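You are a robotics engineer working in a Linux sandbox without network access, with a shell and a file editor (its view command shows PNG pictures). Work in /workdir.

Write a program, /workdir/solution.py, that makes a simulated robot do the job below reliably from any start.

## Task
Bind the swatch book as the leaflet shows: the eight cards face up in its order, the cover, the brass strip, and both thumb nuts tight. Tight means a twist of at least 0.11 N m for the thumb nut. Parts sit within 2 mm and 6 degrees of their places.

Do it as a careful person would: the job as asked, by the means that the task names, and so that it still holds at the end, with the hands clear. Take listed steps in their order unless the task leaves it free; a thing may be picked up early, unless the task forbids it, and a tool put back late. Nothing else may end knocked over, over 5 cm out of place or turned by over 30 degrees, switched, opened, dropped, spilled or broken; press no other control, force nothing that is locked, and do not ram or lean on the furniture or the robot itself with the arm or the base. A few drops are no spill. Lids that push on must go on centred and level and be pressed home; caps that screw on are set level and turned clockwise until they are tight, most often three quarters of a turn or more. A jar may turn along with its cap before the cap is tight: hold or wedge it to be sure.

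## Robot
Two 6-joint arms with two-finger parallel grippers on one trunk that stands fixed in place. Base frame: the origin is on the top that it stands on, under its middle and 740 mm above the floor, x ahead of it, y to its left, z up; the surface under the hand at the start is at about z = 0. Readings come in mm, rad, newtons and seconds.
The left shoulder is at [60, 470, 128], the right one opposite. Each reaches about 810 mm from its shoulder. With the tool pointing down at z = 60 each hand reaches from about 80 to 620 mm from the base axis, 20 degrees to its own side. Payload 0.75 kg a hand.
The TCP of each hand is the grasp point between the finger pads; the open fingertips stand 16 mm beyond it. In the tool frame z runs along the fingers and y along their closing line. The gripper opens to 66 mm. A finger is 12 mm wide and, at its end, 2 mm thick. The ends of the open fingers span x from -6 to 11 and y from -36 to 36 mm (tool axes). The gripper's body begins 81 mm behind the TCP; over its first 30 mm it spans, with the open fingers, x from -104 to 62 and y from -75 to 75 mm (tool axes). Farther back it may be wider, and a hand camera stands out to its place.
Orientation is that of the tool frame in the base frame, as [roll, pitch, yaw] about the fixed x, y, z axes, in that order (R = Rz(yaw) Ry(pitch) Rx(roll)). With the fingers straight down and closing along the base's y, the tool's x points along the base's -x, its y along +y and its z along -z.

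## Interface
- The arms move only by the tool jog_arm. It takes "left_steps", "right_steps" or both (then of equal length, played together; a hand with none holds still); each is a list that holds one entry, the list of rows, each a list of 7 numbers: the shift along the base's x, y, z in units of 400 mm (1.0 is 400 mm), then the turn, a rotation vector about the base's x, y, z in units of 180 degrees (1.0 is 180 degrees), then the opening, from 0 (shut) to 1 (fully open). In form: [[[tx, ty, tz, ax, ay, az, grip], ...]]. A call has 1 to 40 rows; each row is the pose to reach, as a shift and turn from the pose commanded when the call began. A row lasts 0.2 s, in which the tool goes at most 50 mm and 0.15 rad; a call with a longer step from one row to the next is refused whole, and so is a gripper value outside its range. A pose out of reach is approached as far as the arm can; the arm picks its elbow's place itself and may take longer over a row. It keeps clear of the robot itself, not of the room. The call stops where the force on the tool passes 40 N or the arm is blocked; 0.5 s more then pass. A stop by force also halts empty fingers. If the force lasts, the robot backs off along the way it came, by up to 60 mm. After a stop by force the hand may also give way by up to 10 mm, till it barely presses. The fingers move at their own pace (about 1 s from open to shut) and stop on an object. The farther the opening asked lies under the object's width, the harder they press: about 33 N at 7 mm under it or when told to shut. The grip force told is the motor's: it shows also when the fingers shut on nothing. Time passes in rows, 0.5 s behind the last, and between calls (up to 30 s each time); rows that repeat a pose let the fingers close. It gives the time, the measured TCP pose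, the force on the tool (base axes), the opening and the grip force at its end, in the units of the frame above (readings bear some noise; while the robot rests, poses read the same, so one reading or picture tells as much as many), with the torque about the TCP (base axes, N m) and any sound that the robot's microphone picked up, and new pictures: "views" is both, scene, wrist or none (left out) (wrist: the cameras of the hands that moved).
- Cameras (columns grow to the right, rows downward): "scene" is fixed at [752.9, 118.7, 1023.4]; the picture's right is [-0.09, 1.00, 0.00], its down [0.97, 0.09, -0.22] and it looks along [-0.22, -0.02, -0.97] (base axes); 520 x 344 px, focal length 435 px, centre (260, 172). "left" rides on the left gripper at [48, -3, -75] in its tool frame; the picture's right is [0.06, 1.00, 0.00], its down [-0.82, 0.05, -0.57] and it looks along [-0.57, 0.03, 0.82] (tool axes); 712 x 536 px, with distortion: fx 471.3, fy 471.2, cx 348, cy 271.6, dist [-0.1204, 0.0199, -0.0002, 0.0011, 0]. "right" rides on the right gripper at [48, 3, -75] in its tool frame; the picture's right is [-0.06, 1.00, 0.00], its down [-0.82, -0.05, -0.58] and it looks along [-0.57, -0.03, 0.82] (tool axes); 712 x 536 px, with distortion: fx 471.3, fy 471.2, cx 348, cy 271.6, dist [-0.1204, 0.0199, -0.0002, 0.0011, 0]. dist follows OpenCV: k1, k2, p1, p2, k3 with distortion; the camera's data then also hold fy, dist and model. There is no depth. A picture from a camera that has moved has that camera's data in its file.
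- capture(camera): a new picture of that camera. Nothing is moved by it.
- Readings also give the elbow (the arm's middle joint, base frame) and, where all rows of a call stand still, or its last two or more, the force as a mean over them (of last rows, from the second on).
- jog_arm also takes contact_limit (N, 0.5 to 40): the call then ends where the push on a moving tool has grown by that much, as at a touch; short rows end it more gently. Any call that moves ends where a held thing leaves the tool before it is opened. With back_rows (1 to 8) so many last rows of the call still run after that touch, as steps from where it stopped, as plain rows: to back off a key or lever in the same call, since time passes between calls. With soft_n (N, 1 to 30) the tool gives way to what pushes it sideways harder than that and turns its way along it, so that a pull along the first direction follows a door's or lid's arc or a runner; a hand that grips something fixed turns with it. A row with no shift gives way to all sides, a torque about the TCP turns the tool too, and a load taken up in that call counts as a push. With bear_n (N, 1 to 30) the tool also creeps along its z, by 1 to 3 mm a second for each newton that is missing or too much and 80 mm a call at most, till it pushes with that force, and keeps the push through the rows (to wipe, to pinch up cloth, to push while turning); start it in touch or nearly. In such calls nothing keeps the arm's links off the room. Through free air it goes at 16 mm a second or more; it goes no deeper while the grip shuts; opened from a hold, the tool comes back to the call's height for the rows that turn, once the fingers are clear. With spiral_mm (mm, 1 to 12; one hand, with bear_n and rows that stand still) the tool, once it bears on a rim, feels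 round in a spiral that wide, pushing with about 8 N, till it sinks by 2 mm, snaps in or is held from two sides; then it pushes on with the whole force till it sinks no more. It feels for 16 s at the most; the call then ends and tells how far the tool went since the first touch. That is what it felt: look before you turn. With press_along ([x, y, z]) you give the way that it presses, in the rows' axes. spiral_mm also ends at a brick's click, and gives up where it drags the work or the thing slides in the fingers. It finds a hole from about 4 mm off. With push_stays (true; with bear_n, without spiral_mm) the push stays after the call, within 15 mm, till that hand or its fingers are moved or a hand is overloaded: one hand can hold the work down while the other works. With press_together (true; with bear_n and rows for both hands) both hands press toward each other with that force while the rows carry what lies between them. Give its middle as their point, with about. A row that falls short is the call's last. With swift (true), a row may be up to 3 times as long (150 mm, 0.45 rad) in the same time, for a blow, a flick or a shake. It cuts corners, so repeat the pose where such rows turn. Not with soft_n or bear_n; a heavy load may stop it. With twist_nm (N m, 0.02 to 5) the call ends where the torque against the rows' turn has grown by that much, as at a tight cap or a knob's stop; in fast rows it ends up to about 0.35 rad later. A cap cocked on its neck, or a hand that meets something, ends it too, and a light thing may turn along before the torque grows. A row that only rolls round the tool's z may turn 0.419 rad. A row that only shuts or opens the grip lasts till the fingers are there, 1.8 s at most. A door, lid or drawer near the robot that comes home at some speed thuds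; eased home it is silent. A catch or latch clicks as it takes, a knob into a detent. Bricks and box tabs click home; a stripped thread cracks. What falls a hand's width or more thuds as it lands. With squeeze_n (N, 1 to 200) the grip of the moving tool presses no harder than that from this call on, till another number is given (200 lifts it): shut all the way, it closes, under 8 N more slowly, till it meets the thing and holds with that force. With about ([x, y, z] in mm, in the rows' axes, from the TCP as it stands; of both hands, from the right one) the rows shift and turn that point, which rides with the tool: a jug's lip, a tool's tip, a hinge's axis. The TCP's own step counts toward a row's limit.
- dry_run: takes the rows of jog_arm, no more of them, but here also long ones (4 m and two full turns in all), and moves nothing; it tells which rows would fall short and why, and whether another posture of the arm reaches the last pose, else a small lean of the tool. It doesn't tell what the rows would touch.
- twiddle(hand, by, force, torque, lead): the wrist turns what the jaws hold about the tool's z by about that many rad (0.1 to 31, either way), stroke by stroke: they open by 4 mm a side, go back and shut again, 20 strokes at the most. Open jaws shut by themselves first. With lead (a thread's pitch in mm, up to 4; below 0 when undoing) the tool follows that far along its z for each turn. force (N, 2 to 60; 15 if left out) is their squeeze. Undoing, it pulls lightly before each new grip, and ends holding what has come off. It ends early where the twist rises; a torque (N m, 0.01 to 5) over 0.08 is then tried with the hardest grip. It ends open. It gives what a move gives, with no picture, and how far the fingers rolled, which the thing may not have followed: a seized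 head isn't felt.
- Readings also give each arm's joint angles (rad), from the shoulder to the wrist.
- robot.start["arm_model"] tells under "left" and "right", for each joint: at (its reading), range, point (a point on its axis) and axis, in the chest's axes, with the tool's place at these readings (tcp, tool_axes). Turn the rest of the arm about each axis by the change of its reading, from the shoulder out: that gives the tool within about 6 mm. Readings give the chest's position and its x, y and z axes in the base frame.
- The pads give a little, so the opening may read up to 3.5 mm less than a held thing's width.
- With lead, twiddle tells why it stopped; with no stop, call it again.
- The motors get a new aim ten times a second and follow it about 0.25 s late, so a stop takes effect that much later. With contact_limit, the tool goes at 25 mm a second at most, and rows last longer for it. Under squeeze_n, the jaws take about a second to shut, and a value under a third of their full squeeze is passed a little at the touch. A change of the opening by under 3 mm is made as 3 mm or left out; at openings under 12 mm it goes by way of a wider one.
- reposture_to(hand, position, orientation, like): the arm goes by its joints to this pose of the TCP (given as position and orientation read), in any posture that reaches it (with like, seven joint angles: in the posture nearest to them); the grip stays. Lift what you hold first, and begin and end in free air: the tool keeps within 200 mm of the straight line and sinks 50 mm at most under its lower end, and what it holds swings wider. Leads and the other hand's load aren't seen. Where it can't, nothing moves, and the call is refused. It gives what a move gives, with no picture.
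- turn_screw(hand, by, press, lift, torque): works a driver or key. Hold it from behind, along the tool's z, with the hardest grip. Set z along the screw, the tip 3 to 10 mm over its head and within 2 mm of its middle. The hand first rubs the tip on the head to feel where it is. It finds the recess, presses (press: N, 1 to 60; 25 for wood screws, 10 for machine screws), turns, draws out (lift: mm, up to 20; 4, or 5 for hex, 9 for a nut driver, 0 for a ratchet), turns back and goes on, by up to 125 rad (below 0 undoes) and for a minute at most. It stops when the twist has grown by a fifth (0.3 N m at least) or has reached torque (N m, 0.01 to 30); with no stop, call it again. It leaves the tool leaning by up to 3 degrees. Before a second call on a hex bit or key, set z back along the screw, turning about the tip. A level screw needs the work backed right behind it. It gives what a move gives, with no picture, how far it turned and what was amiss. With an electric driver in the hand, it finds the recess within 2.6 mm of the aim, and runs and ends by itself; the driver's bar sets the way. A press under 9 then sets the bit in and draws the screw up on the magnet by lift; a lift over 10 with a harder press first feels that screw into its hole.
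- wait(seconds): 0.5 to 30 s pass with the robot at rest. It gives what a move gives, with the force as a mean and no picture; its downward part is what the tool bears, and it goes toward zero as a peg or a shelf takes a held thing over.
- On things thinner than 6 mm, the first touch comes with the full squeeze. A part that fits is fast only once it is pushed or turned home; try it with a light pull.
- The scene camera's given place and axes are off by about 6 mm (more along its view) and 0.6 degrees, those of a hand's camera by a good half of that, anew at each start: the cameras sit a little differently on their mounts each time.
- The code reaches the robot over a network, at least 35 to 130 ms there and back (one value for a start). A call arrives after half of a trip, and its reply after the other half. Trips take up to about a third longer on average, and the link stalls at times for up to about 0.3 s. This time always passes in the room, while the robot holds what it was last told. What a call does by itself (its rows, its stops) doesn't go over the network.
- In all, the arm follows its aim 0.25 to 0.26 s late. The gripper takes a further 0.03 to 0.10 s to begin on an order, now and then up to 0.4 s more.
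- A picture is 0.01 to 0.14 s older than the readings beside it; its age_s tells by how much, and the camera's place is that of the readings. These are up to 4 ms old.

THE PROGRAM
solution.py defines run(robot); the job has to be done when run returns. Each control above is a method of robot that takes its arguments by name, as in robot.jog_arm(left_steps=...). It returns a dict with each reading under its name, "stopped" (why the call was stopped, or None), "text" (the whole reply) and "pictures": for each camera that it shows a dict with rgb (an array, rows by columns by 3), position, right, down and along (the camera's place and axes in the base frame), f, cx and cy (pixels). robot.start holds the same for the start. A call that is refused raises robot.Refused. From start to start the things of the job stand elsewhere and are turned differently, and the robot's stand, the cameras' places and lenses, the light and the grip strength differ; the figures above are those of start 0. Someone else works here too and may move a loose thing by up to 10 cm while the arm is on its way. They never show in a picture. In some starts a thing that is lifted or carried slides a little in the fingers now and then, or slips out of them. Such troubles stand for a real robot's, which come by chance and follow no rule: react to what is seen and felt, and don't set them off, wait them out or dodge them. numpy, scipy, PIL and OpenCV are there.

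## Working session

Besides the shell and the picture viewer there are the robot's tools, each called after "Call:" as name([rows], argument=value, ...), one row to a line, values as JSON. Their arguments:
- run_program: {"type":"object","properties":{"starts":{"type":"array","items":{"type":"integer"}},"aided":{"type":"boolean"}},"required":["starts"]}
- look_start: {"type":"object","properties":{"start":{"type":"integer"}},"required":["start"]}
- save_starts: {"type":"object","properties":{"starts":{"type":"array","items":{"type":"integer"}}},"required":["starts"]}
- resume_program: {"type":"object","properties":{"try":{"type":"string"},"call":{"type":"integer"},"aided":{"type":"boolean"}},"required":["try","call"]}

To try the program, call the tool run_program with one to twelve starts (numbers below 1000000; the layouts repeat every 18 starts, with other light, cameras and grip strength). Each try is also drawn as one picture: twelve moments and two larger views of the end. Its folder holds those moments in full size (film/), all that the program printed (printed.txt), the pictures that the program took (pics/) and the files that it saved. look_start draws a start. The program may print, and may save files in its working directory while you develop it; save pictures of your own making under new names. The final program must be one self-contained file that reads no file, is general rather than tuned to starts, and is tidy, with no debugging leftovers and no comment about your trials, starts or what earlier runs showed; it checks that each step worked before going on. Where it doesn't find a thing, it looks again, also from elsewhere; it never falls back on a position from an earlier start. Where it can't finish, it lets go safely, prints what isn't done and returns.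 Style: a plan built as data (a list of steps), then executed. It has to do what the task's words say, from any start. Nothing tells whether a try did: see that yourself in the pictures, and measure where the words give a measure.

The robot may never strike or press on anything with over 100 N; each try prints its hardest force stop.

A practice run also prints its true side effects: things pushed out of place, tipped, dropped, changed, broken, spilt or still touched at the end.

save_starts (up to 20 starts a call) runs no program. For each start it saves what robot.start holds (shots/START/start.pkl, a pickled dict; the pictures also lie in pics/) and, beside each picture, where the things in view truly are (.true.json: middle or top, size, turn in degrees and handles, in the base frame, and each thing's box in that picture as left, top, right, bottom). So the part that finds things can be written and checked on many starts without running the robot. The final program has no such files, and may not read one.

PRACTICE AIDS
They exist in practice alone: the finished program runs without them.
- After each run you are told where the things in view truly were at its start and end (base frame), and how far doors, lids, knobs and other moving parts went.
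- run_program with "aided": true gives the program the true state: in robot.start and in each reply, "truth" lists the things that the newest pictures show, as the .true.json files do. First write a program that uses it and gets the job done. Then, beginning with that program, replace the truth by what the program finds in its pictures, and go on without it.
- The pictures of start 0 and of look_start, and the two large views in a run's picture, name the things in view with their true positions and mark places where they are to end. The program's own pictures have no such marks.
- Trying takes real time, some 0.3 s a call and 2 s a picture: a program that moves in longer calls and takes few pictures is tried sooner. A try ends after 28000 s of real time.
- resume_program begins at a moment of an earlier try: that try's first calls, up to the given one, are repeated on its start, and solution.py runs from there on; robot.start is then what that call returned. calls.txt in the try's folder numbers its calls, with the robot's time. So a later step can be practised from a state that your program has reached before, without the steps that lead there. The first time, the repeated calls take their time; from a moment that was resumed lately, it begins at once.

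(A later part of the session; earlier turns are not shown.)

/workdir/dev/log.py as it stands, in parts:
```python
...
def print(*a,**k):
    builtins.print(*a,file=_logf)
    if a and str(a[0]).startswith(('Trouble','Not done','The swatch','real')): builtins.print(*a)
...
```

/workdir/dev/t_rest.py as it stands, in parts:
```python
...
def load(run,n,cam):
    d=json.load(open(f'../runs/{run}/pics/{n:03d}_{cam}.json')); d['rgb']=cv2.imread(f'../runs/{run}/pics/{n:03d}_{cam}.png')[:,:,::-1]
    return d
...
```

Call:
run_program(starts=[307,312,316,321])

```text
start 307: the program ran to its end; ended at 1847 s after 1011 calls; force stops 0; side effects: none; picture: runs/055_start307/film.png
truly, at the start (base frame, mm): black swatch card middle [380.0, -88.0, 18.0], turned 0.0 degrees; purple swatch card middle [540.0, 375.0, 18.0], turned 180.0 degrees; blue swatch card middle [380.0, -175.0, 18.0], turned 180.0 degrees; green swatch card middle [540.0, 288.0, 18.0], turned 0.0 degrees; yellow swatch card middle [540.0, -175.0, 18.0], turned 180.0 degrees; orange swatch card middle [380.0, 375.0, 18.0], turned 180.0 degrees; red swatch card middle [380.0, 288.0, 18.0], turned 0.0 degrees; pink swatch card middle [540.0, -88.0, 18.0], turned 180.0 degrees; swatch book cover middle [495.0, 100.0, 19.0], turned 90.0 degrees; brass strip middle [568.0, 100.0, 19.0], turned 90.0 degrees; thumb nut middle [454.0, -230.0, 8.0], turned 0.0 degrees; thumb nut middle [594.0, -5.0, 16.0], turned -105.0 degrees; swatch book leaflet middle [175.0, 57.0, 133.0], turned 87.0 degrees; swatch book back middle [385.0, 100.0, 32.0], turned 90.0 degrees; swatch work board middle [460.0, 100.0, 9.0], turned 90.0 degrees
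truly, at the end (base frame, mm): black swatch card middle [386.0, 99.0, 18.0], turned 89.0 degrees; purple swatch card middle [386.0, 98.0, 21.0], turned 89.0 degrees; blue swatch card middle [386.0, 99.0, 23.0], turned 89.0 degrees; green swatch card middle [386.0, 98.0, 26.0], turned 88.0 degrees; yellow swatch card middle [386.0, 99.0, 28.0], turned 89.0 degrees; orange swatch card middle [386.0, 99.0, 31.0], turned 89.0 degrees; red swatch card middle [387.0, 99.0, 33.0], turned 89.0 degrees; pink swatch card middle [386.0, 99.0, 36.0], turned 89.0 degrees; swatch book cover middle [387.0, 98.0, 39.0], turned 89.0 degrees; brass strip middle [368.0, 99.0, 43.0], turned -91.0 degrees; thumb nut middle [368.0, 139.0, 51.0], turned -117.0 degrees; thumb nut middle [367.0, 59.0, 51.0], turned 96.0 degrees; swatch book back middle [386.0, 99.0, 32.0], turned 89.0 degrees; swatch work board middle [461.0, 99.0, 9.0], turned 90.0 degrees
The swatch book is bound.

start 312: the program ran to its end; ended at 1722 s after 950 calls; force stops 0; side effects: none; picture: runs/055_start312/film.png
truly, at the start (base frame, mm): black swatch card middle [380.0, -88.0, 18.0], turned 0.0 degrees; purple swatch card middle [540.0, 375.0, 18.0], turned 180.0 degrees; blue swatch card middle [380.0, -175.0, 18.0], turned 180.0 degrees; green swatch card middle [540.0, 288.0, 18.0], turned 0.0 degrees; yellow swatch card middle [540.0, -175.0, 18.0], turned 180.0 degrees; orange swatch card middle [380.0, 375.0, 18.0], turned 180.0 degrees; red swatch card middle [380.0, 288.0, 18.0], turned 0.0 degrees; pink swatch card middle [540.0, -88.0, 18.0], turned 180.0 degrees; swatch book cover middle [495.0, 100.0, 19.0], turned 90.0 degrees; brass strip middle [568.0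, 100.0, 19.0], turned 90.0 degrees; thumb nut middle [613.0, 73.0, 16.0], turned 38.0 degrees; thumb nut middle [329.0, 164.0, 16.0], turned -171.0 degrees; swatch book leaflet middle [172.0, 125.0, 133.0], turned 92.0 degrees; swatch book back middle [385.0, 100.0, 32.0], turned 90.0 degrees; swatch work board middle [460.0, 100.0, 9.0], turned 90.0 degrees
truly, at the end (base frame, mm): black swatch card middle [385.0, 100.0, 18.0], turned 90.0 degrees; purple swatch card middle [386.0, 100.0, 21.0], turned 90.0 degrees; blue swatch card middle [386.0, 100.0, 23.0], turned 90.0 degrees; green swatch card middle [387.0, 100.0, 26.0], turned 90.0 degrees; yellow swatch card middle [386.0, 100.0, 28.0], turned 89.0 degrees; red swatch card middle [386.0, 99.0, 33.0], turned 90.0 degrees; pink swatch card middle [386.0, 100.0, 36.0], turned 90.0 degrees; swatch book cover middle [387.0, 100.0, 39.0], turned 90.0 degrees; brass strip middle [369.0, 100.0, 43.0], turned 90.0 degrees; thumb nut middle [368.0, 140.0, 51.0], turned -88.0 degrees; thumb nut middle [368.0, 60.0, 51.0], turned 143.0 degrees; swatch book back middle [386.0, 100.0, 32.0], turned 90.0 degrees; swatch book leaflet middle [172.0, 125.0, 133.0], turned 92.0 degrees; swatch work board middle [460.0, 100.0, 9.0], turned 90.0 degrees
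The swatch book is bound.

start 316: the program ran to its end; ended at 1942 s after 1089 calls; force stops 0; side effects: none; picture: runs/055_start316/film.png
truly, at the start (base frame, mm): black swatch card middle [380.0, -88.0, 18.0], turned 0.0 degrees; purple swatch card middle [540.0, 375.0, 18.0], turned -180.0 degrees; blue swatch card middle [380.0, -175.0, 18.0], turned -180.0 degrees; green swatch card middle [540.0, 288.0, 18.0], turned 0.0 degrees; yellow swatch card middle [540.0, -175.0, 18.0], turned -180.0 degrees; orange swatch card middle [380.0, 375.0, 18.0], turned -180.0 degrees; red swatch card middle [380.0, 288.0, 18.0], turned 0.0 degrees; pink swatch card middle [540.0, -88.0, 18.0], turned -180.0 degrees; swatch book cover middle [495.0, 100.0, 19.0], turned 90.0 degrees; brass strip middle [568.0, 100.0, 19.0], turned 90.0 degrees; thumb nut middle [577.0, -1.0, 16.0], turned 166.0 degrees; thumb nut middle [440.0, 209.0, 16.0], turned -100.0 degrees; swatch book leaflet middle [189.0, 94.0, 133.0], turned 90.0 degrees; swatch book back middle [385.0, 100.0, 32.0], turned 90.0 degrees; swatch work board middle [460.0, 100.0, 9.0], turned 90.0 degrees
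truly, at the end (base frame, mm): black swatch card middle [386.0, 99.0, 18.0], turned 90.0 degrees; purple swatch card middle [386.0, 98.0, 21.0], turned 90.0 degrees; blue swatch card middle [386.0, 99.0, 23.0], turned 90.0 degrees; green swatch card middle [386.0, 98.0, 26.0], turned 90.0 degrees; yellow swatch card middle [386.0, 99.0, 28.0], turned 90.0 degrees; red swatch card middle [386.0, 99.0, 33.0], turned 90.0 degrees; pink swatch card middle [387.0, 99.0, 36.0], turned 90.0 degrees; swatch book cover middle [387.0, 99.0, 39.0], turned 91.0 degrees; brass strip middle [369.0, 99.0, 43.0], turned 90.0 degrees; thumb nut middle [368.0, 139.0, 51.0], turned 53.0 degrees; thumb nut middle [368.0, 59.0, 51.0], turned -97.0 degrees; swatch book back middle [386.0, 99.0, 32.0], turned 90.0 degrees; swatch work board middle [461.0, 100.0, 9.0], turned 90.0 degrees; swatch book leaflet middle [189.0, 94.0, 133.0], turned 90.0 degrees
Trouble with 'put the blue on the posts': the right arm was stopped: stopped in row 1 (right hand): the held thing left the tool; the commanded pose is now the measured one
Trouble with 'set thumb nut 1 on its post': the left arm was stopped: stopped in row 9 (left hand): the held thing left the tool; the commanded pose is now the measured one
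The swatch book is bound.

start 321: the program ran to its end; ended at 1900 s after 1124 calls; force stops 0; side effects: none; picture: runs/055_start321/film.png
truly, at the start (base frame, mm): black swatch card middle [380.0, -88.0, 18.0], turned 0.0 degrees; purple swatch card middle [540.0, 375.0, 18.0], turned 180.0 degrees; blue swatch card middle [380.0, -175.0, 18.0], turned 180.0 degrees; green swatch card middle [540.0, 288.0, 18.0], turned 0.0 degrees; yellow swatch card middle [540.0, -175.0, 18.0], turned 180.0 degrees; orange swatch card middle [380.0, 375.0, 18.0], turned 180.0 degrees; red swatch card middle [380.0, 288.0, 18.0], turned 0.0 degrees; pink swatch card middle [540.0, -88.0, 18.0], turned 180.0 degrees; swatch book cover middle [495.0, 100.0, 19.0], turned 90.0 degrees; brass strip middle [568.0, 100.0, 19.0], turned 90.0 degrees; thumb nut middle [614.0, 173.0, 16.0], turned -75.0 degrees; thumb nut middle [566.0, 229.0, 16.0], turned -4.0 degrees; swatch book leaflet middle [184.0, 95.0, 133.0], turned 92.0 degrees; swatch book back middle [385.0, 100.0, 32.0], turned 90.0 degrees; swatch work board middle [460.0, 100.0, 9.0], turned 90.0 degrees
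truly, at the end (base frame, mm): black swatch card middle [386.0, 99.0, 18.0], turned 90.0 degrees; purple swatch card middle [386.0, 100.0, 21.0], turned 90.0 degrees; blue swatch card middle [385.0, 100.0, 23.0], turned 89.0 degrees; green swatch card middle [386.0, 99.0, 26.0], turned 89.0 degrees; yellow swatch card middle [385.0, 100.0, 28.0], turned 90.0 degrees; orange swatch card middle [386.0, 100.0, 31.0], turned 89.0 degrees; red swatch card middle [385.0, 99.0, 33.0], turned 89.0 degrees; pink swatch card middle [386.0, 100.0, 36.0], turned 90.0 degrees; swatch book cover middle [386.0, 99.0, 39.0], turned 89.0 degrees; brass strip middle [367.0, 99.0, 43.0], turned 89.0 degrees; thumb nut middle [368.0, 139.0, 51.0], turned -6.0 degrees; thumb nut middle [367.0, 59.0, 51.0], turned -53.0 degrees; swatch book back middle [386.0, 99.0, 32.0], turned 90.0 degrees; swatch work board middle [460.0, 100.0, 9.0], turned 90.0 degrees; swatch book leaflet middle [184.0, 95.0, 133.0], turned 92.0 degrees
The swatch book is bound.
```

```bash
cd /workdir; md5sum solution.py; grep -n '"strip"' dev/p8_route.py dev/p9_skills.py; sed -n 48,135p dev/p8_route.py; python - <<'EOF'
from PIL import Image
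W=Image.new('RGB',(1280,1600))
for k,s in enumerate((307,312,316,321)):
    W.paste(Image.open(f'/workdir/runs/055_start{s}/film.png').convert('RGB').crop((0,600,1280,1000)),(0,400*k))
W.save('/tmp/e.png')
EOF
```

```text
d7927ff808479e294ab9dfc3d6a4c2b6  solution.py
dev/p8_route.py:129:    turns = range(0, 360, 15) if part.is_nut else (0, 180) if part.name == "strip" else (0,)
dev/p9_skills.py:163:    return shift(0, HOLE_Y * (part.name == "strip"), bench.stack_height + part.size[2])
dev/p9_skills.py:192:    lowest = -6.5 if name == "strip" else -1.6      # so narrow a thing tells little of its distance
def nut_grasps(leans):
    """Grips across a nut's head, with their costs. Without a lean the hand's axis is the nut's."""
    for yaw, lean, (depth, cost) in itertools.product(range(0, 360, 15), leans, ((5.2, 0.0), (2.5, 3.0))):
        hand = turn("z", yaw) @ DOWN @ turn("y", lean)
        yield cost + min((lean / 60) ** 2, 2), NUT_MIDDLE @ hand @ shift(-min(abs(lean) / 20, 2.6), 0, depth - TIP_CORNERS[0, 2])


def touches(part, point, crosswise=False):
    """Poses of the shut hand, in a part's frame, that have its tip at a point of the board: best along the part, or across."""
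    for yaw, lean in itertools.product(range(0, 360, 30), range(-30, 31, 15)):
        hand = turn("z", heading(part.pose) + 90 * crosswise + yaw) @ DOWN @ turn("y", lean)
        tips = carry(hand, TIP_CORNERS)
        place = shift(*np.subtract(point, (*tips[:, :2].mean(0), tips[:, 2].min())))
        yield 4 * abs(math.sin(math.radians(yaw))), inverse(part.pose) @ place @ hand


def strain(arm, poses, rise):
    """What speaks against poses of the hand: a lean, a slanting view, an arm near its full stretch."""
    stretch = arm.stretch(raised(poses, rise))
    lean, slant = (np.degrees(np.arccos(np.clip(-each[..., 2, 2], -1, 1))) for each in (poses, poses @ arm.mount))
    cost = (lean / 25) ** 2 + (np.maximum(slant - 36, 0) / 20) ** 2 + 3 * ramp(stretch, 0.94, 0.982) ** 2
    return np.where((stretch > 0.982) | (lean > 53), np.inf, cost)


def crowding(arm, pose, balls, obstacles, give):
    """What speaks against a pose of the hand for lack of room, if it may be held up by so much."""
    room = least_gap(balls_at(raised(pose, give), balls), obstacles)
    joints = arm.joints_for(pose) if room > 0.3 else None
    if joints is None or abs(joints[5]) > 2.9:
        return math.inf
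    elbow_room = least_gap(arm.link_balls(joints), obstacles)
    return (max(3.3 - room, 0.0) / 1.5) ** 2 + (max(20 - elbow_room, 0.0) / 7) ** 2 + (joints[5] / 4) ** 2


def best_leg(bench, part, start, ends, grasps, kind=TO_SEAT, rise=35.0, limit=40.0):
    """The cheapest way to take a part from a pose to any of the ends with one grip, or None.

    Ends and grips come with their costs; poses of the hand that have failed cost more.
    """
    obstacles = bench.obstacles(part)
    balls = hand_balls(part.size[1], opening_for(part)) if kind in (TO_SEAT, RELAY) else hand_balls(0)
    give = {TO_SEAT: 9.0, RELAY: 9.0 if part.is_nut else 30.0}.get(kind, 3.3)
    (costs, grasps), (extras, ends) = (map(np.array, zip(*entries)) for entries in (grasps, ends))
    for missed in part.missed:
        costs = costs + 8 * np.exp(-np.sum(((start @ grasps - missed) * (2, 2, 2, 0.05)) ** 2, (1, 2)))
    totals = np.array([costs + strain(arm, start @ grasps, 45) + extras[:, None] + strain(arm, ends[:, None] @ grasps, rise)
                       for arm in bench.arms])
    best, at_start = None, {}
    for side, end, grasp in zip(*np.unravel_index(np.argsort(totals, axis=None), totals.shape)):
        arm, cost = bench.arms[side], totals[side, end, grasp]
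        if cost >= limit:
            break
        if (side, grasp) not in at_start:
            at_start[side, grasp] = crowding(arm, start @ grasps[grasp], balls, obstacles, 3.3)
        cost += at_start[side, grasp]
        if cost < limit:
            cost += crowding(arm, ends[end] @ grasps[grasp], balls, obstacles, give)
        if cost < limit:
            best, limit = Leg(cost, arm, grasps[grasp], ends[end], kind), cost
    return best


def free_places(bench, part):
    """Where a part can be put down for a while, each place with its poses and their costs, the best pose first."""
    others = [other.box() for other in bench.lying(part)]
    if not part.is_nut:
        return [[(0.0, rest @ shift(z=part.size[2]) @ turn("z", yaw))] for rest in CARD_RESTS for yaw in (0, 180)
                if not covered(carry(rest, grid(66, 33, 11)), others, 4).any()]
    points, spots = grid(100, 140, 10, MAT_Z).reshape(-1, 3), []
    for point in sorted(points[~covered(points, bench.fixtures + others, 28)], key=lambda point: norm(point[:2] - JIG[:2, 3])):
        if len(spots) < 3 and all(norm(point - spot) > 70 for spot in spots):
            spots.append(point)
    over = toppled(part.pose)
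    spins = range(0, 360, 45) if over > 165 else [math.degrees(math.atan2(part.pose[2, 1], -part.pose[2, 0])) * (over > 6)]
    releases = [(by, cost) for by, cost in NUT_RELEASES if over - 105 < by < over + 10]
    return [[(cost, part.tipped(spot, toward, by) @ turn("z", spin)) for by, cost in releases
             for toward in range(0, 360, 30) for spin in spins] for spot in spots]


def best_carry(bench, part, seat):
    """The next carry that brings a part to its seat on the back, or None. One that leans is first laid level."""
    turns = range(0, 360, 15) if part.is_nut else (0, 180) if part.name == "strip" else (0,)
    seats = [(0.0, bench.back.pose @ seat @ turn("z", yaw)) for yaw in turns]
    final = list(nut_grasps([0]) if part.is_nut else plate_grasps(part))
    rise = POST_HEIGHT + part.size[2] + 24 - seat[2, 3]
    leaning = toppled(part.pose) > (6 if part.is_nut else LEANING)
    direct = None if leaning else best_leg(bench, part, part.pose, seats, final, TO_SEAT, rise)
    limit, relays = direct.cost if direct else 70.0, []
```

View /tmp/e.png

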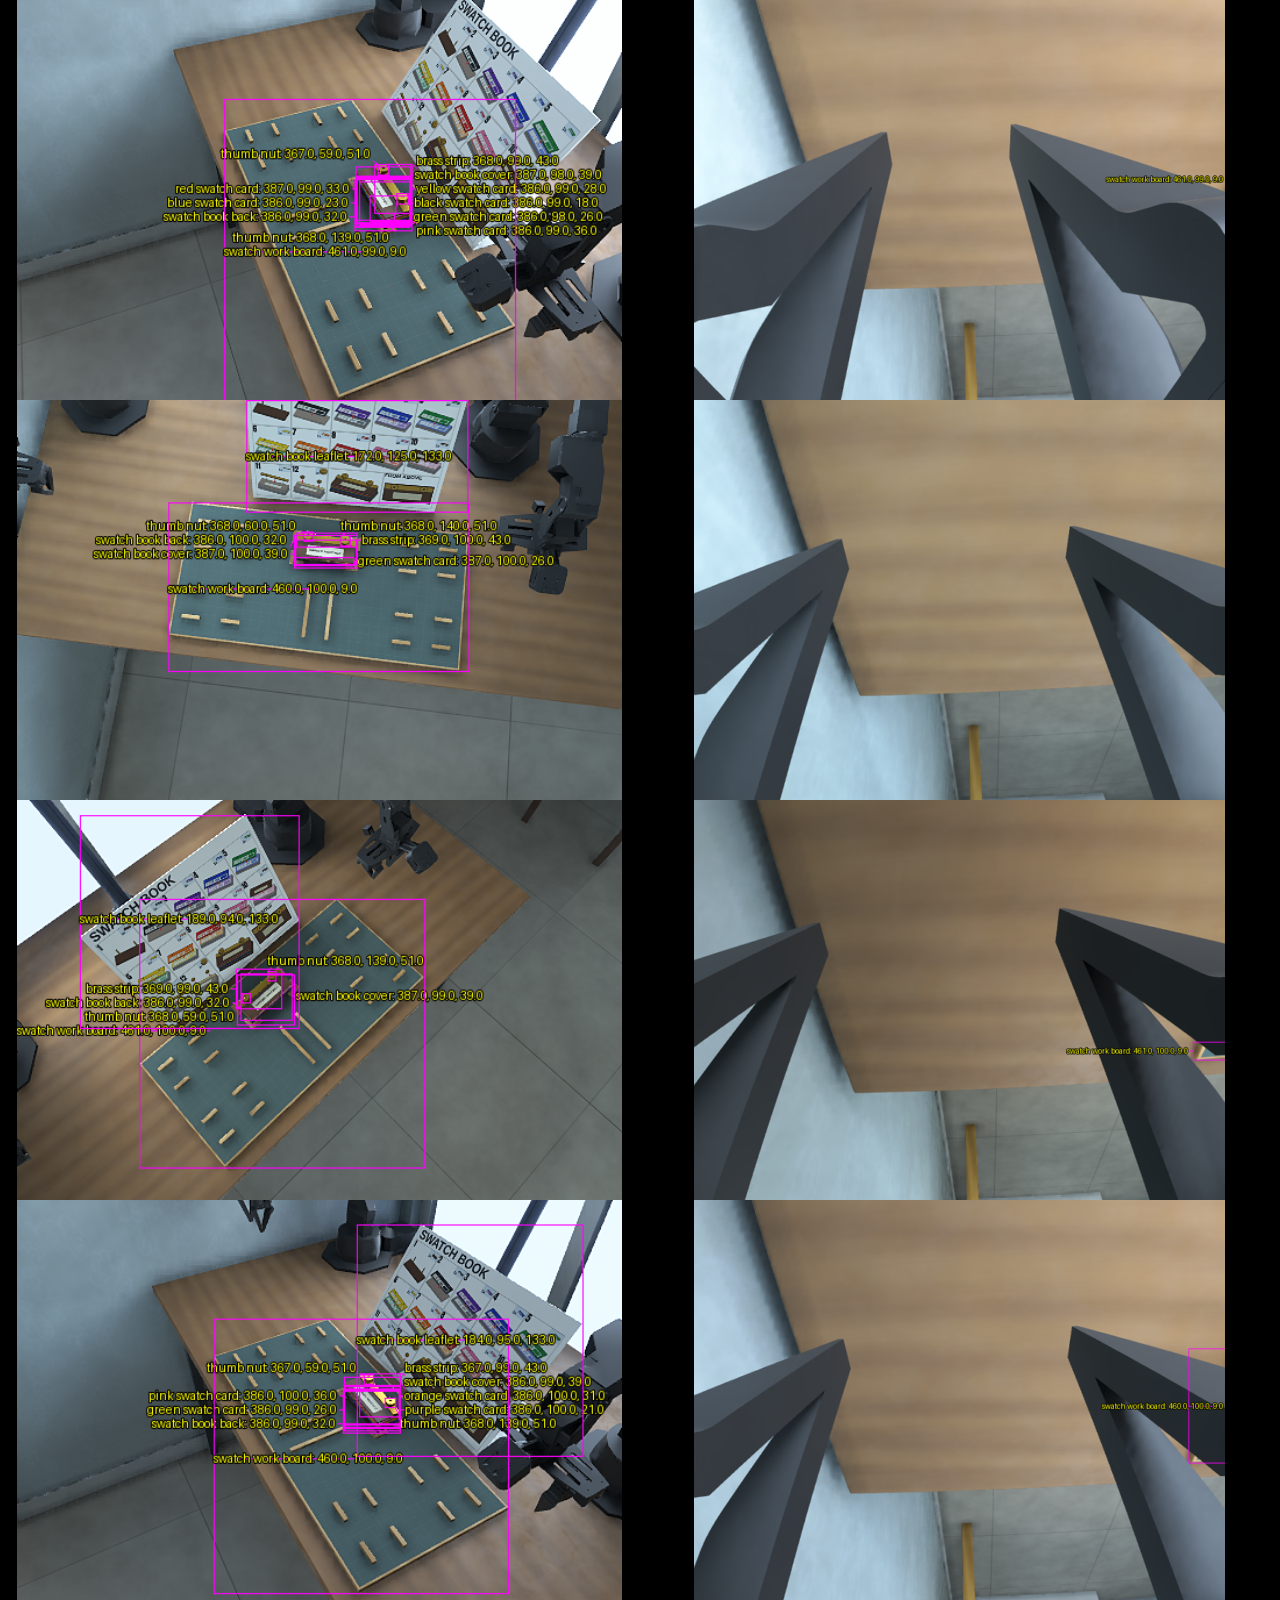

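```bash
cd /workdir; md5sum solution.py; wc -l solution.py; sed -n 95,175p dev/p8_route.py; nproc; uptime
```

```text
d7927ff808479e294ab9dfc3d6a4c2b6  solution.py
2051 solution.py
    best, at_start = None, {}
    for side, end, grasp in zip(*np.unravel_index(np.argsort(totals, axis=None), totals.shape)):
        arm, cost = bench.arms[side], totals[side, end, grasp]
        if cost >= limit:
            break
        if (side, grasp) not in at_start:
            at_start[side, grasp] = crowding(arm, start @ grasps[grasp], balls, obstacles, 3.3)
        cost += at_start[side, grasp]
        if cost < limit:
            cost += crowding(arm, ends[end] @ grasps[grasp], balls, obstacles, give)
        if cost < limit:
            best, limit = Leg(cost, arm, grasps[grasp], ends[end], kind), cost
    return best


def free_places(bench, part):
    """Where a part can be put down for a while, each place with its poses and their costs, the best pose first."""
    others = [other.box() for other in bench.lying(part)]
    if not part.is_nut:
        return [[(0.0, rest @ shift(z=part.size[2]) @ turn("z", yaw))] for rest in CARD_RESTS for yaw in (0, 180)
                if not covered(carry(rest, grid(66, 33, 11)), others, 4).any()]
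    points, spots = grid(100, 140, 10, MAT_Z).reshape(-1, 3), []
    for point in sorted(points[~covered(points, bench.fixtures + others, 28)], key=lambda point: norm(point[:2] - JIG[:2, 3])):
        if len(spots) < 3 and all(norm(point - spot) > 70 for spot in spots):
            spots.append(point)
    over = toppled(part.pose)
    spins = range(0, 360, 45) if over > 165 else [math.degrees(math.atan2(part.pose[2, 1], -part.pose[2, 0])) * (over > 6)]
    releases = [(by, cost) for by, cost in NUT_RELEASES if over - 105 < by < over + 10]
    return [[(cost, part.tipped(spot, toward, by) @ turn("z", spin)) for by, cost in releases
             for toward in range(0, 360, 30) for spin in spins] for spot in spots]


def best_carry(bench, part, seat):
    """The next carry that brings a part to its seat on the back, or None. One that leans is first laid level."""
    turns = range(0, 360, 15) if part.is_nut else (0, 180) if part.name == "strip" else (0,)
    seats = [(0.0, bench.back.pose @ seat @ turn("z", yaw)) for yaw in turns]
    final = list(nut_grasps([0]) if part.is_nut else plate_grasps(part))
    rise = POST_HEIGHT + part.size[2] + 24 - seat[2, 3]
    leaning = toppled(part.pose) > (6 if part.is_nut else LEANING)
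    direct = None if leaning else best_leg(bench, part, part.pose, seats, final, TO_SEAT, rise)
    limit, relays = direct.cost if direct else 70.0, []
    for ends in free_places(bench, part):
        onward = best_leg(bench, part, ends[0][1], seats, final, TO_SEAT, rise, limit - RELAY_COST)
        rest = RELAY_COST + (onward.cost if onward else 2 * RELAY_COST if leaning and part.is_nut else 50.0)
        relays += [(cost + rest, end) for cost, end in ends if cost + rest < limit]
    if not relays:
        return direct
    reach = 50 + 10 * round(toppled(part.pose) / 10)
    grasps = list(nut_grasps(range(-reach, reach + 1, 10))) if part.is_nut else final + list(makeshift_grasps(part))
    return best_leg(bench, part, part.pose, relays, grasps, RELAY, limit=limit) or direct


def best_push(bench, part, seat):
    """The way to push a plate along itself, with the shut fingers, to where there is room for a grip, or None."""
    boxes, start, best = bench.ground(part) + bench.posts, part.pose, None
    underside = as_balls(carry(start, part.underside(4.0)))
    sunk = min(least_gap(underside, boxes), 0.0)
    for end, swerve, length in itertools.product((-1, 1), (0, -15, 15), (30, 50)):
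        way = turn("z", heading(start) + swerve + 90 * (1 + end))
        steps = [shift(*carry(way, (distance, 0, 0))) for distance in np.linspace(0, length, 10)]
        tip = carry(start, (end * (part.size[0] / 2 + 10), 0, 0))
        lane = np.vstack([carry(step, tip + grid(6, 6, 3).reshape(-1, 3)) for step in steps])
        dip = min(12.0, tip[2] - heights(lane, boxes).max() - 2.5)
        if dip > 1.5 and min(least_gap(balls_at(step, underside), boxes) for step in steps) > sunk - 2:
            part.pose = steps[-2] @ start
            onward, part.pose = best_carry(bench, part, seat), start
            cost = (onward.cost if onward else 70.0) + abs(swerve) / 5 + length / 30
            grasps = list(touches(part, tip - (0, 0, dip), crosswise=True))
            limit = best.cost if best else 100.0
            best = best_leg(bench, part, start, [(cost, steps[-1] @ start)], grasps, PUSH, limit=limit) or best
    return best


def best_press(bench, part, seat):
    """The way to press a plate that hangs on the posts down to its seat, or None."""
    top = POST_HEIGHT + 4
    tip = carry(bench.back.pose, (0, HOLE_Y + 2, top))
    return best_leg(bench, part, part.pose, [(0.0, raised(part.pose, seat[2, 3] - top))], list(touches(part, tip)), PRESS)


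def best_dislodge(bench, part, seat):
2
 06:46:57 up 1 day,  5:05,  0 users,  load average: 0.08, 0.04, 0.08
```

```bash
cd /workdir; ls -d */ | tail -20; ls shots/5000 shots/5000/pics 2>/dev/null; python3 - <<'E'
import json,glob
f=sorted(glob.glob('shots/5000/pics/*scene*.true.json'))
print(f)
d=json.load(open(f[0]))
for t in (d if isinstance(d,list) else d.get('things',d)):
    s=json.dumps(t)
    if 'strip' in s or 'cover' in s: print(s)
E
```

```text
__pycache__/
dev/
pics/
runs/
shots/
start0/
shots/5000:
pics
start.pkl

shots/5000/pics:
000_left.json
000_left.png
000_left.true.json
000_right.json
000_right.png
000_right.true.json
000_scene.json
000_scene.png
000_scene.true.json
['shots/5000/pics/000_scene.true.json']
{"name": "swatch book cover", "centre": [495.0, 100.0, 19.0], "size": [130.0, 54.0, 4.0], "yaw": 90.0, "tilt": 0, "foot_top_z": [17.0, 21.0], "box": [214, 149, 277, 188]}
{"name": "brass strip", "centre": [568.0, 100.0, 19.0], "size": [130.0, 16.0, 4.0], "yaw": 90.0, "tilt": 0, "foot_top_z": [17.0, 21.0], "box": [225, 187, 285, 211]}
```

```bash
cd /workdir; grep -n "RELAY_COST\b" dev/p*.py | head; grep -n '"strip"' dev/p*.py; sed -n 60,96p dev/p8_route.py; python3 - <<'E'
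import json,glob
for s in range(5000,5018):
    f=sorted(glob.glob(f'shots/{s}/pics/*scene*.true.json'))
    d=json.load(open(f[0]))
    d=d if isinstance(d,list) else d.get('things',d)
    print(s,[(t['name'][-8:],t.get('yaw')) for t in d if any(k in t['name'] for k in('strip','cover','back','jig'))])
E
```

```text
dev/p8_route.py:20:RELAY_COST = 4.0
dev/p8_route.py:137:        onward = best_leg(bench, part, ends[0][1], seats, final, TO_SEAT, rise, limit - RELAY_COST)
dev/p8_route.py:138:        rest = RELAY_COST + (onward.cost if onward else 2 * RELAY_COST if leaning and part.is_nut else 50.0)
dev/p3_model.py:14:LEAFLET_ORDER = ["black", "purple", "blue", "green", "yellow", "orange", "red", "pink", "cover", "strip"]
dev/p3_model.py:116:    colour = CARD_COLOURS.get(name, BRASS if name == "strip" else BROWN)
dev/p3_model.py:117:    size = {"back": (134, 58, 8.0), "cover": (130, 54, 4.0), "strip": (130, 16, 4.0)}.get(name, (130, 54, 2.4))
dev/p3_model.py:127:            edges += circle(x, 0 if name == "strip" else HOLE_Y, 0, 3.2, contrast_of(DARK, colour), kind=HOLE)
dev/p6_survey.py:9:SEARCH_ORDER = ["red", "blue", "green", "purple", "orange", "yellow", "pink", "strip", "cover", "black"]    # distinct ones first
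dev/p6_survey.py:96:        if part.name == "strip":
dev/p6_survey.py:104:        if part.name == "strip":
dev/p6_survey.py:145:    if part.name == "strip" or seen.sum() < 10:
dev/p7_bench.py:54:        holes = [(0, 0)] if part.is_nut else [(x, 0 if part.name == "strip" else HOLE_Y) for x in (-HOLE_X, HOLE_X)]
dev/p8_route.py:129:    turns = range(0, 360, 15) if part.is_nut else (0, 180) if part.name == "strip" else (0,)
dev/p9_skills.py:163:    return shift(0, HOLE_Y * (part.name == "strip"), bench.stack_height + part.size[2])
dev/p9_skills.py:192:    lowest = -6.5 if name == "strip" else -1.6      # so narrow a thing tells little of its distance
        place = shift(*np.subtract(point, (*tips[:, :2].mean(0), tips[:, 2].min())))
        yield 4 * abs(math.sin(math.radians(yaw))), inverse(part.pose) @ place @ hand


def strain(arm, poses, rise):
    """What speaks against poses of the hand: a lean, a slanting view, an arm near its full stretch."""
    stretch = arm.stretch(raised(poses, rise))
    lean, slant = (np.degrees(np.arccos(np.clip(-each[..., 2, 2], -1, 1))) for each in (poses, poses @ arm.mount))
    cost = (lean / 25) ** 2 + (np.maximum(slant - 36, 0) / 20) ** 2 + 3 * ramp(stretch, 0.94, 0.982) ** 2
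    return np.where((stretch > 0.982) | (lean > 53), np.inf, cost)


def crowding(arm, pose, balls, obstacles, give):
    """What speaks against a pose of the hand for lack of room, if it may be held up by so much."""
    room = least_gap(balls_at(raised(pose, give), balls), obstacles)
    joints = arm.joints_for(pose) if room > 0.3 else None
    if joints is None or abs(joints[5]) > 2.9:
        return math.inf
    elbow_room = least_gap(arm.link_balls(joints), obstacles)
    return (max(3.3 - room, 0.0) / 1.5) ** 2 + (max(20 - elbow_room, 0.0) / 7) ** 2 + (joints[5] / 4) ** 2


def best_leg(bench, part, start, ends, grasps, kind=TO_SEAT, rise=35.0, limit=40.0):
    """The cheapest way to take a part from a pose to any of the ends with one grip, or None.

    Ends and grips come with their costs; poses of the hand that have failed cost more.
    """
    obstacles = bench.obstacles(part)
    balls = hand_balls(part.size[1], opening_for(part)) if kind in (TO_SEAT, RELAY) else hand_balls(0)
    give = {TO_SEAT: 9.0, RELAY: 9.0 if part.is_nut else 30.0}.get(kind, 3.3)
    (costs, grasps), (extras, ends) = (map(np.array, zip(*entries)) for entries in (grasps, ends))
    for missed in part.missed:
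        costs = costs + 8 * np.exp(-np.sum(((start @ grasps - missed) * (2, 2, 2, 0.05)) ** 2, (1, 2)))
    totals = np.array([costs + strain(arm, start @ grasps, 45) + extras[:, None] + strain(arm, ends[:, None] @ grasps, rise)
                       for arm in bench.arms])
    best, at_start = None, {}
    for side, end, grasp in zip(*np.unravel_index(np.argsort(totals, axis=None), totals.shape)):
5000 [('ok cover', 90.0), ('ss strip', 90.0), ('ook back', 90.0)]
5001 [('ok cover', 90.0), ('ss strip', 90.0), ('ook back', 90.0)]
5002 [('ok cover', 90.0), ('ss strip', 90.0), ('ook back', 90.0)]
5003 [('ok cover', 90.0), ('ss strip', 90.0), ('ook back', 90.0)]
5004 [('ok cover', 90.0), ('ss strip', 90.0), ('ook back', 90.0)]
5005 [('ok cover', 90.0), ('ss strip', 90.0), ('ook back', 90.0)]
5006 [('ok cover', 90.0), ('ss strip', 90.0), ('ook back', 90.0)]
5007 [('ok cover', 90.0), ('ss strip', 90.0), ('ook back', 90.0)]
5008 [('ok cover', 90.0), ('ss strip', 90.0), ('ook back', 90.0)]
5009 [('ok cover', 90.0), ('ss strip', 90.0), ('ook back', 90.0)]
5010 [('ok cover', 90.0), ('ss strip', 90.0), ('ook back', 90.0)]
5011 [('ok cover', 90.0), ('ss strip', 90.0), ('ook back', 90.0)]
5012 [('ok cover', 90.0), ('ss strip', 90.0), ('ook back', 90.0)]
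5013 [('ok cover', 90.0), ('ss strip', 90.0), ('ook back', 90.0)]
5014 [('ok cover', 90.0), ('ss strip', 90.0), ('ook back', 90.0)]
5015 [('ok cover', 90.0), ('ss strip', 90.0), ('ook back', 90.0)]
5016 [('ok cover', 90.0), ('ss strip', 90.0), ('ook back', 90.0)]
5017 [('ok cover', 90.0), ('ss strip', 90.0), ('ook back', 90.0)]
```

```bash
cd /workdir; ls runs | tail -5; ls runs/055* ; cat runs/055*/*307*/printed.txt 2>/dev/null | head -40; cat dev/pa_plan.py
```

```text
054_start5058
055_start307
055_start312
055_start316
055_start321
runs/055_start307:
calls.txt
film
film.png
pics
printed.txt
solution.py

runs/055_start312:
calls.txt
film
film.png
pics
printed.txt
solution.py

runs/055_start316:
calls.txt
film
film.png
pics
printed.txt
solution.py

runs/055_start321:
calls.txt
film
film.png
pics
printed.txt
solution.py


# ---------------------------------------------------------------------------
# The job
# ---------------------------------------------------------------------------

def get_ready(bench):
    bench.survey()
    for arm in bench.arms:
        bench.get_bearings(arm)


def is_ready(bench):
    return all(len(arm.sightings) >= 3 for arm in bench.arms)


def stand_clear(bench):
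    """Empties the hands and takes them out of the way."""
    for arm in bench.arms:
        if arm.held:
            arm.set_opening(0)
            if arm.holds(arm.held):
                put_aside(bench, arm)
            else:
                arm.held.pose, arm.held = None, None
        if arm.pose[2, 3] < 120:
            arm.set_opening(min(FULL_OPENING, max(arm.opening, arm.width + 12)))
            arm.rise(60)
    for arm in bench.arms:
        bench.park(arm)


def is_clear(bench):
    return all(arm.held is None and arm.pose[2, 3] > 120 for arm in bench.arms)


@dataclass
class Step:
    what: str
    action: object
    check: object
    arguments: tuple = ()
    tries: int = 8
    vital: bool = True      # the steps after it build on it


PLAN = [Step("find the kit", get_ready, is_ready),
        *(Step(f"put the {name} on the posts", stack, is_stacked, (name,)) for name in LEAFLET_ORDER),
        *(Step(f"set thumb nut {index + 1} on its post", start_nut, is_on_post, (index,)) for index in (0, 1)),
        *(Step(f"tighten thumb nut {index + 1}", tighten, is_tight, (index,), tries=4, vital=False) for index in (0, 1))]
FINISH = Step("take the hands clear", stand_clear, is_clear, tries=3)


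def carry_out(bench, step):
    """Does a step and checks it. After trouble it clears the hands, looks anew, and goes on from what it finds."""
    for attempt in range(step.tries):
        try:
            if attempt:
                stand_clear(bench)
                bench.survey()
                if step.check(bench, *step.arguments):
                    return True
            step.action(bench, *step.arguments)
            if step.check(bench, *step.arguments):
                return True
            print(f"Trouble with '{step.what}': it does not pass its check")
        except (Setback, bench.robot.Refused, ValueError) as trouble:
            print(f"Trouble with '{step.what}': {trouble}")
    return False


def run(robot):
    bench, undone = Bench(robot), []
    for index, step in enumerate(PLAN):
        if not carry_out(bench, step):
            undone += PLAN[index:] if step.vital else [step]
            if step.vital:
                break
    if not carry_out(bench, FINISH):
        undone.append(FINISH)
    print("Not done: " + "; ".join(step.what for step in undone) if undone else "The swatch book is bound.")
```

```bash
cd /workdir; sed -n 80,185p dev/p6_survey.py; cat runs/055_start307/printed.txt | head -20
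```

```text
    for share in (0.0, 0.2, 0.4):
        known = np.log(np.minimum(np.multiply(PALETTE, 1 - share) + share * GLARE, 255 / light) + 10)
        lighter, known = level - known.mean(-1), known - known.mean(-1, keepdims=True)
        strength = np.clip(np.sum(seen * known, -1) / (np.sum(known ** 2, -1) + 1e-6), 0.75, 1.3)
        miss = np.sum((seen - strength[..., None] * known) ** 2, -1) / 0.008 + lighter ** 2 / 0.08
        odds = np.maximum(odds, np.exp(-miss))
    return dict(zip(PALETTE, np.moveaxis(odds / (odds.sum(-1, keepdims=True) + 1e-7), -1, 0)))


def find_plate(view, part):
    """The pose of a plate that lies face up, supposing it as high as on its rests, or None."""
    half = np.array(part.size) / 2

    def masks_of(back, step):
        local = carry(back, grid(84, 84, step))
        face, ring = within(local, half), within(local, half, 9) & ~within(local, half)
        if part.name == "strip":
            return [[(1.0, face), (-1.0, ring)]]
        label = inside(local, *TITLE) if part.name == "cover" else inside(local, *LABEL) & ~inside(local, *SWATCH)
        return [[(1.0, face & ~label), (-0.3, ring)], [(1.0, label), (-0.5, face & ~label), (-0.5, ring)]]

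    def maps(points):
        pixels = view.pixels(points)
        colours, free = view.colours(pixels), view.shows(pixels, 0)
        if part.name == "strip":
            return [ramp(yellowness(colours / light), 0.45, 0.75) * free]
        white = np.minimum(WHITE, 255 / light).min()
        paleness = ramp((colours / light).min(-1), min(min(part.colour), white - 25), white)
        return [likeness(colours, light)[part.colour] * free, ramp(paleness, 0.15, 0.7)]

    light, z = light_on_mat(view), REST_Z + part.size[2]
    points = grid(*SURROUNDINGS, 5, z)
    _, place = best_place(points, maps(points), masks_of, range(0, 360, 10))
    points = grid(90, 90, 2) + place[:3, 3]
    score, place = best_place(points, maps(points), masks_of, heading(place) + np.arange(-8, 9, 2))
    return place if score > 0.08 else None


def find_nuts(view):
    """Places of small brass things, supposing them on the mat, the likeliest first."""
    step = 1.5
    points = grid(*SURROUNDINGS, step, MAT_Z + 9)
    pixels = view.pixels(points)
    colours = np.where(view.shows(pixels, 0)[..., None], view.colours(pixels) / light_on_mat(view), BROWN)
    yellow = cv2.GaussianBlur(yellowness(colours), (0, 0), 4 / step)
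    around = [np.roll(yellow, np.rint(19 / step * np.array([math.cos(angle), math.sin(angle)])).astype(int), (0, 1))
              for angle in np.arange(12) * math.pi / 6]
    scores = (yellow - np.percentile(around, 80, axis=0)) * (yellow > yellowness(np.array(WOOD)))
    scores[~within(points, SURROUNDINGS, -20)] = 0
    places = []
    while scores.max() > 0.15 and len(places) < 6:
        top = points[np.unravel_index(np.argmax(scores), scores.shape)]
        places.append(shift(*top))
        scores[np.linalg.norm(points - top, axis=-1) < 18] = 0
    return places


def shows_colour(view, part, pose, screens):
    """Whether the picture has a part's colour at this pose. On a plate the band with the holes counts."""
    if part.is_nut:
        pixels = view.project(carry(inverse(view.pose) @ pose, NUT_MIDDLE[:3, 3]) + grid(6, 6, 2))
        return np.percentile(yellowness(view.colours(pixels) / light_on_mat(view)), 60) > 0.62
    band = carry(pose @ shift(y=16), grid(60, 6, 3).reshape(-1, 3))
    pixels = view.pixels(band)
    seen = view.shows(pixels) & ~behind_boxes(band + (0, 0, 5), view.pose[:3, 3], screens)
    if part.name == "strip" or seen.sum() < 10:
        return True
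    odds = likeness(np.median(view.colours(pixels)[seen], 0), light_on_mat(view))
    return odds[part.colour] >= 0.01 * max(odds[colour] for colour in (BROWN, *CARD_COLOURS.values()))


def shows_even_top(view, pose):
    """Whether a nut's top looks as even as it is, if it is in sight. The side with the collar does not."""
    ring = [(radius * math.cos(angle), radius * math.sin(angle), 0) for radius in (4.3, 5.5, 6.7, 7.9)
            for angle in np.arange(24) * math.pi / 12]
    pixels, eye = view.pixels(carry(pose, ring)), (inverse(pose) @ view.pose)[:3, 3]
    shades = np.log(view.colours(pixels)[view.shows(pixels)].mean(1) + 10)
    return eye[2] < 0.5 * norm(eye) or len(shades) < 40 or np.ptp(np.percentile(shades, (5, 95))) < 0.6


def find_leaflet(view):
    """The pose of the middle of the leaflet's lower edge, with y along that edge and x down the sheet, or None."""
    across, up, side = np.arange(-200, 201, 20.0), np.arange(-120, -10, 10.0), LEAFLET_SIZE[1] / 2
    paper = [(-8, y, 0) for y in across] + [(x, way * (side - 5), 0) for x in up for way in (-1, 1)]
    beside = [(8, y, 0) for y in across] + [(x, way * (side + 8), 0) for x in up for way in (-1, 1)]
    colours = np.log(view.rgb + 10)
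    cool = colours[..., 2] - colours[..., 0]
    cool = ramp(cool, *np.percentile(cool, (15, 85))).astype(np.float32)
    offsets, best = grid(90, 300, 4).reshape(-1, 1, 3) + (-220, 0, 0), (0.2, None)
    for yaw in range(-15, 16, 3):
        slope = turn("z", yaw) @ turn("y", LEAFLET_SLOPE)
        pixels = view.pixels(carry(slope, paper + beside) + offsets).astype(np.float32)
        seen = cv2.remap(cool, pixels[..., 0], pixels[..., 1], cv2.INTER_LINEAR, borderMode=cv2.BORDER_REPLICATE)
        scores = np.mean(seen[:, :len(paper)] - seen[:, len(paper):], 1)
        if scores.max() > best[0]:
            best = scores.max(), shift(*offsets[np.argmax(scores), 0]) @ slope
    return best[1]


def block_out(view, boxes):
    """Marks the parts of the picture that boxes take up, with a small margin."""
    signs = np.array(list(itertools.product((-1, 1), repeat=3)))
    for pose, half in boxes:
        corners = carry(inverse(view.pose) @ pose, signs * np.add(half, (3.5, 3.5, 0)))
        if corners[:, 2].min() > 20:
            cv2.fillConvexPoly(view.blocked, cv2.convexHull(view.project(corners).astype(np.int32)), 1)
The swatch book is bound.
```

```bash
cd /workdir; grep -n "^JIG\|^CARD_RESTS\|^SURROUNDINGS\|^REST\|^[A-Z_]*REST" dev/p3_model.py; grep -n "def heading" -A4 dev/p1_math.py; grep -n "def best_place" -A28 dev/p6_survey.py; grep -n "find_plate" -B12 -A22 dev/p7_bench.py | head -120
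```

```text
18:JIG = shift(-75, 0, REST_Z) @ turn("z", 90)
19:CARD_RESTS = [shift(x, side * y, REST_Z) for x in (-80, 80) for side in (-1, 1) for y in (188, 275)]
65:def heading(pose):
66-    return math.degrees(math.atan2(pose[1, 0], pose[0, 0]))
67-
68-
69-def tilt(pose):
21:def best_place(points, maps, masks_of, angles):
22-    """Slides and turns masks over maps of these points. Gives the best product of the maps' scores, and its pose."""
23-    step, best = points[1, 0, 0] - points[0, 0, 0], (-np.inf, None)
24-    for angle in angles:
25-        scores = 1.0
26-        for image, masks in zip(maps, masks_of(turn("z", -angle), step)):
27-            kernel = sum(weight * mask / mask.sum() for weight, mask in masks)
28-            scores = scores * cv2.filter2D(image.astype(np.float32), -1, kernel, borderType=cv2.BORDER_CONSTANT).clip(0)
29-        top = np.unravel_index(np.argmax(scores), scores.shape)
30-        if scores[top] > best[0]:
31-            best = float(scores[top]), shift(*points[top]) @ turn("z", angle)
32-    return best
33-
34-
35-def mat_places(view):
36-    """Places in the base frame where a patch of the mat's size is cooler in colour than what is round it, the best first."""
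37-    def masks_of(back, step):
38-        local = carry(back, grid(440, 440, step))
39-        mat = within(local, MAT_HALF)
40-        return [[(1.0, mat), (-0.5, within(local, np.add(MAT_HALF, (20, 90))) & ~mat)]]
41-
42-    points = grid(450, 750, 6, MAT_Z) + (450, 0, 0)
43-    pixels = view.pixels(points)
44-    colours = np.log(view.colours(pixels) + 10)
45-    cool = np.where(view.shows(pixels, 0), ramp(colours[..., 1] - colours[..., 0], -0.05, 0.2), 0.4)
46-    for _ in range(3):
47-        _, place = best_place(points, [cool], masks_of, range(-45, 46, 3))
48-        yield place
49-        cool = cool * ~within(carry(inverse(place), points), MAT_HALF)
82-        for _ in range(3):
83-            part.pose = part.resting(frame(place[:3, :3], eye + ray * (level - eye[2])), boxes)
84-            level = part.pose[2, 3] - under_top
85-
86-    def spot(self, view, wanted):
87-        """Looks for loose parts anywhere in a picture. Only the part whose turn it is may have fallen on the book."""
88-        loose, book = [part for part in self.parts if part.seat is None], [part for part in self.parts if part.seat is not None]
89-        block_out(view, self.leaflet + [part.box() for part in book if part.colour == BRASS])
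90-        plates, on_book = [part for part in loose if not part.is_nut], [part.box() for part in book] + self.posts
91-        for part in sorted(plates, key=lambda part: SEARCH_ORDER.index(part.name)):
92-            blocked = view.blocked.copy()
93-            block_out(view, [] if part is plates[0] else on_book)
94:            place, view.blocked = find_plate(view, part) if part in wanted else None, blocked
95-            if place is not None:
96-                self.lay(view, part, place)
97-            block_out(view, [] if part.pose is None else [part.box()])
98-        block_out(view, on_book if plates else [])
99-        places, missing = find_nuts(view), []
100-        for nut in (part for part in loose if part.is_nut):
101-            others = [place for place in places if nut.pose is None or norm((place - nut.pose)[:2, 3]) > 15]
102-            if len(others) == len(places) and nut in wanted:
103-                missing.append(nut)
104-            places = others
105-        for nut, place in zip(missing, places):
106-            self.lay(view, nut, place)
107-
108-    def overviews(self):
109-        """Pictures by the hands' cameras from high up, while the board's place is not known."""
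110-        for (x, y, z), arm in itertools.product(OVERVIEWS, self.arms):
111-            pose = shift(x, y * np.sign(arm.shoulder[1]), z) @ turn("y", 10) @ DOWN
112-            if arm.joints_for(pose) is not None:
113-                self.travel(arm, pose)
114-                yield arm.view()
115-
116-    def survey(self):
```

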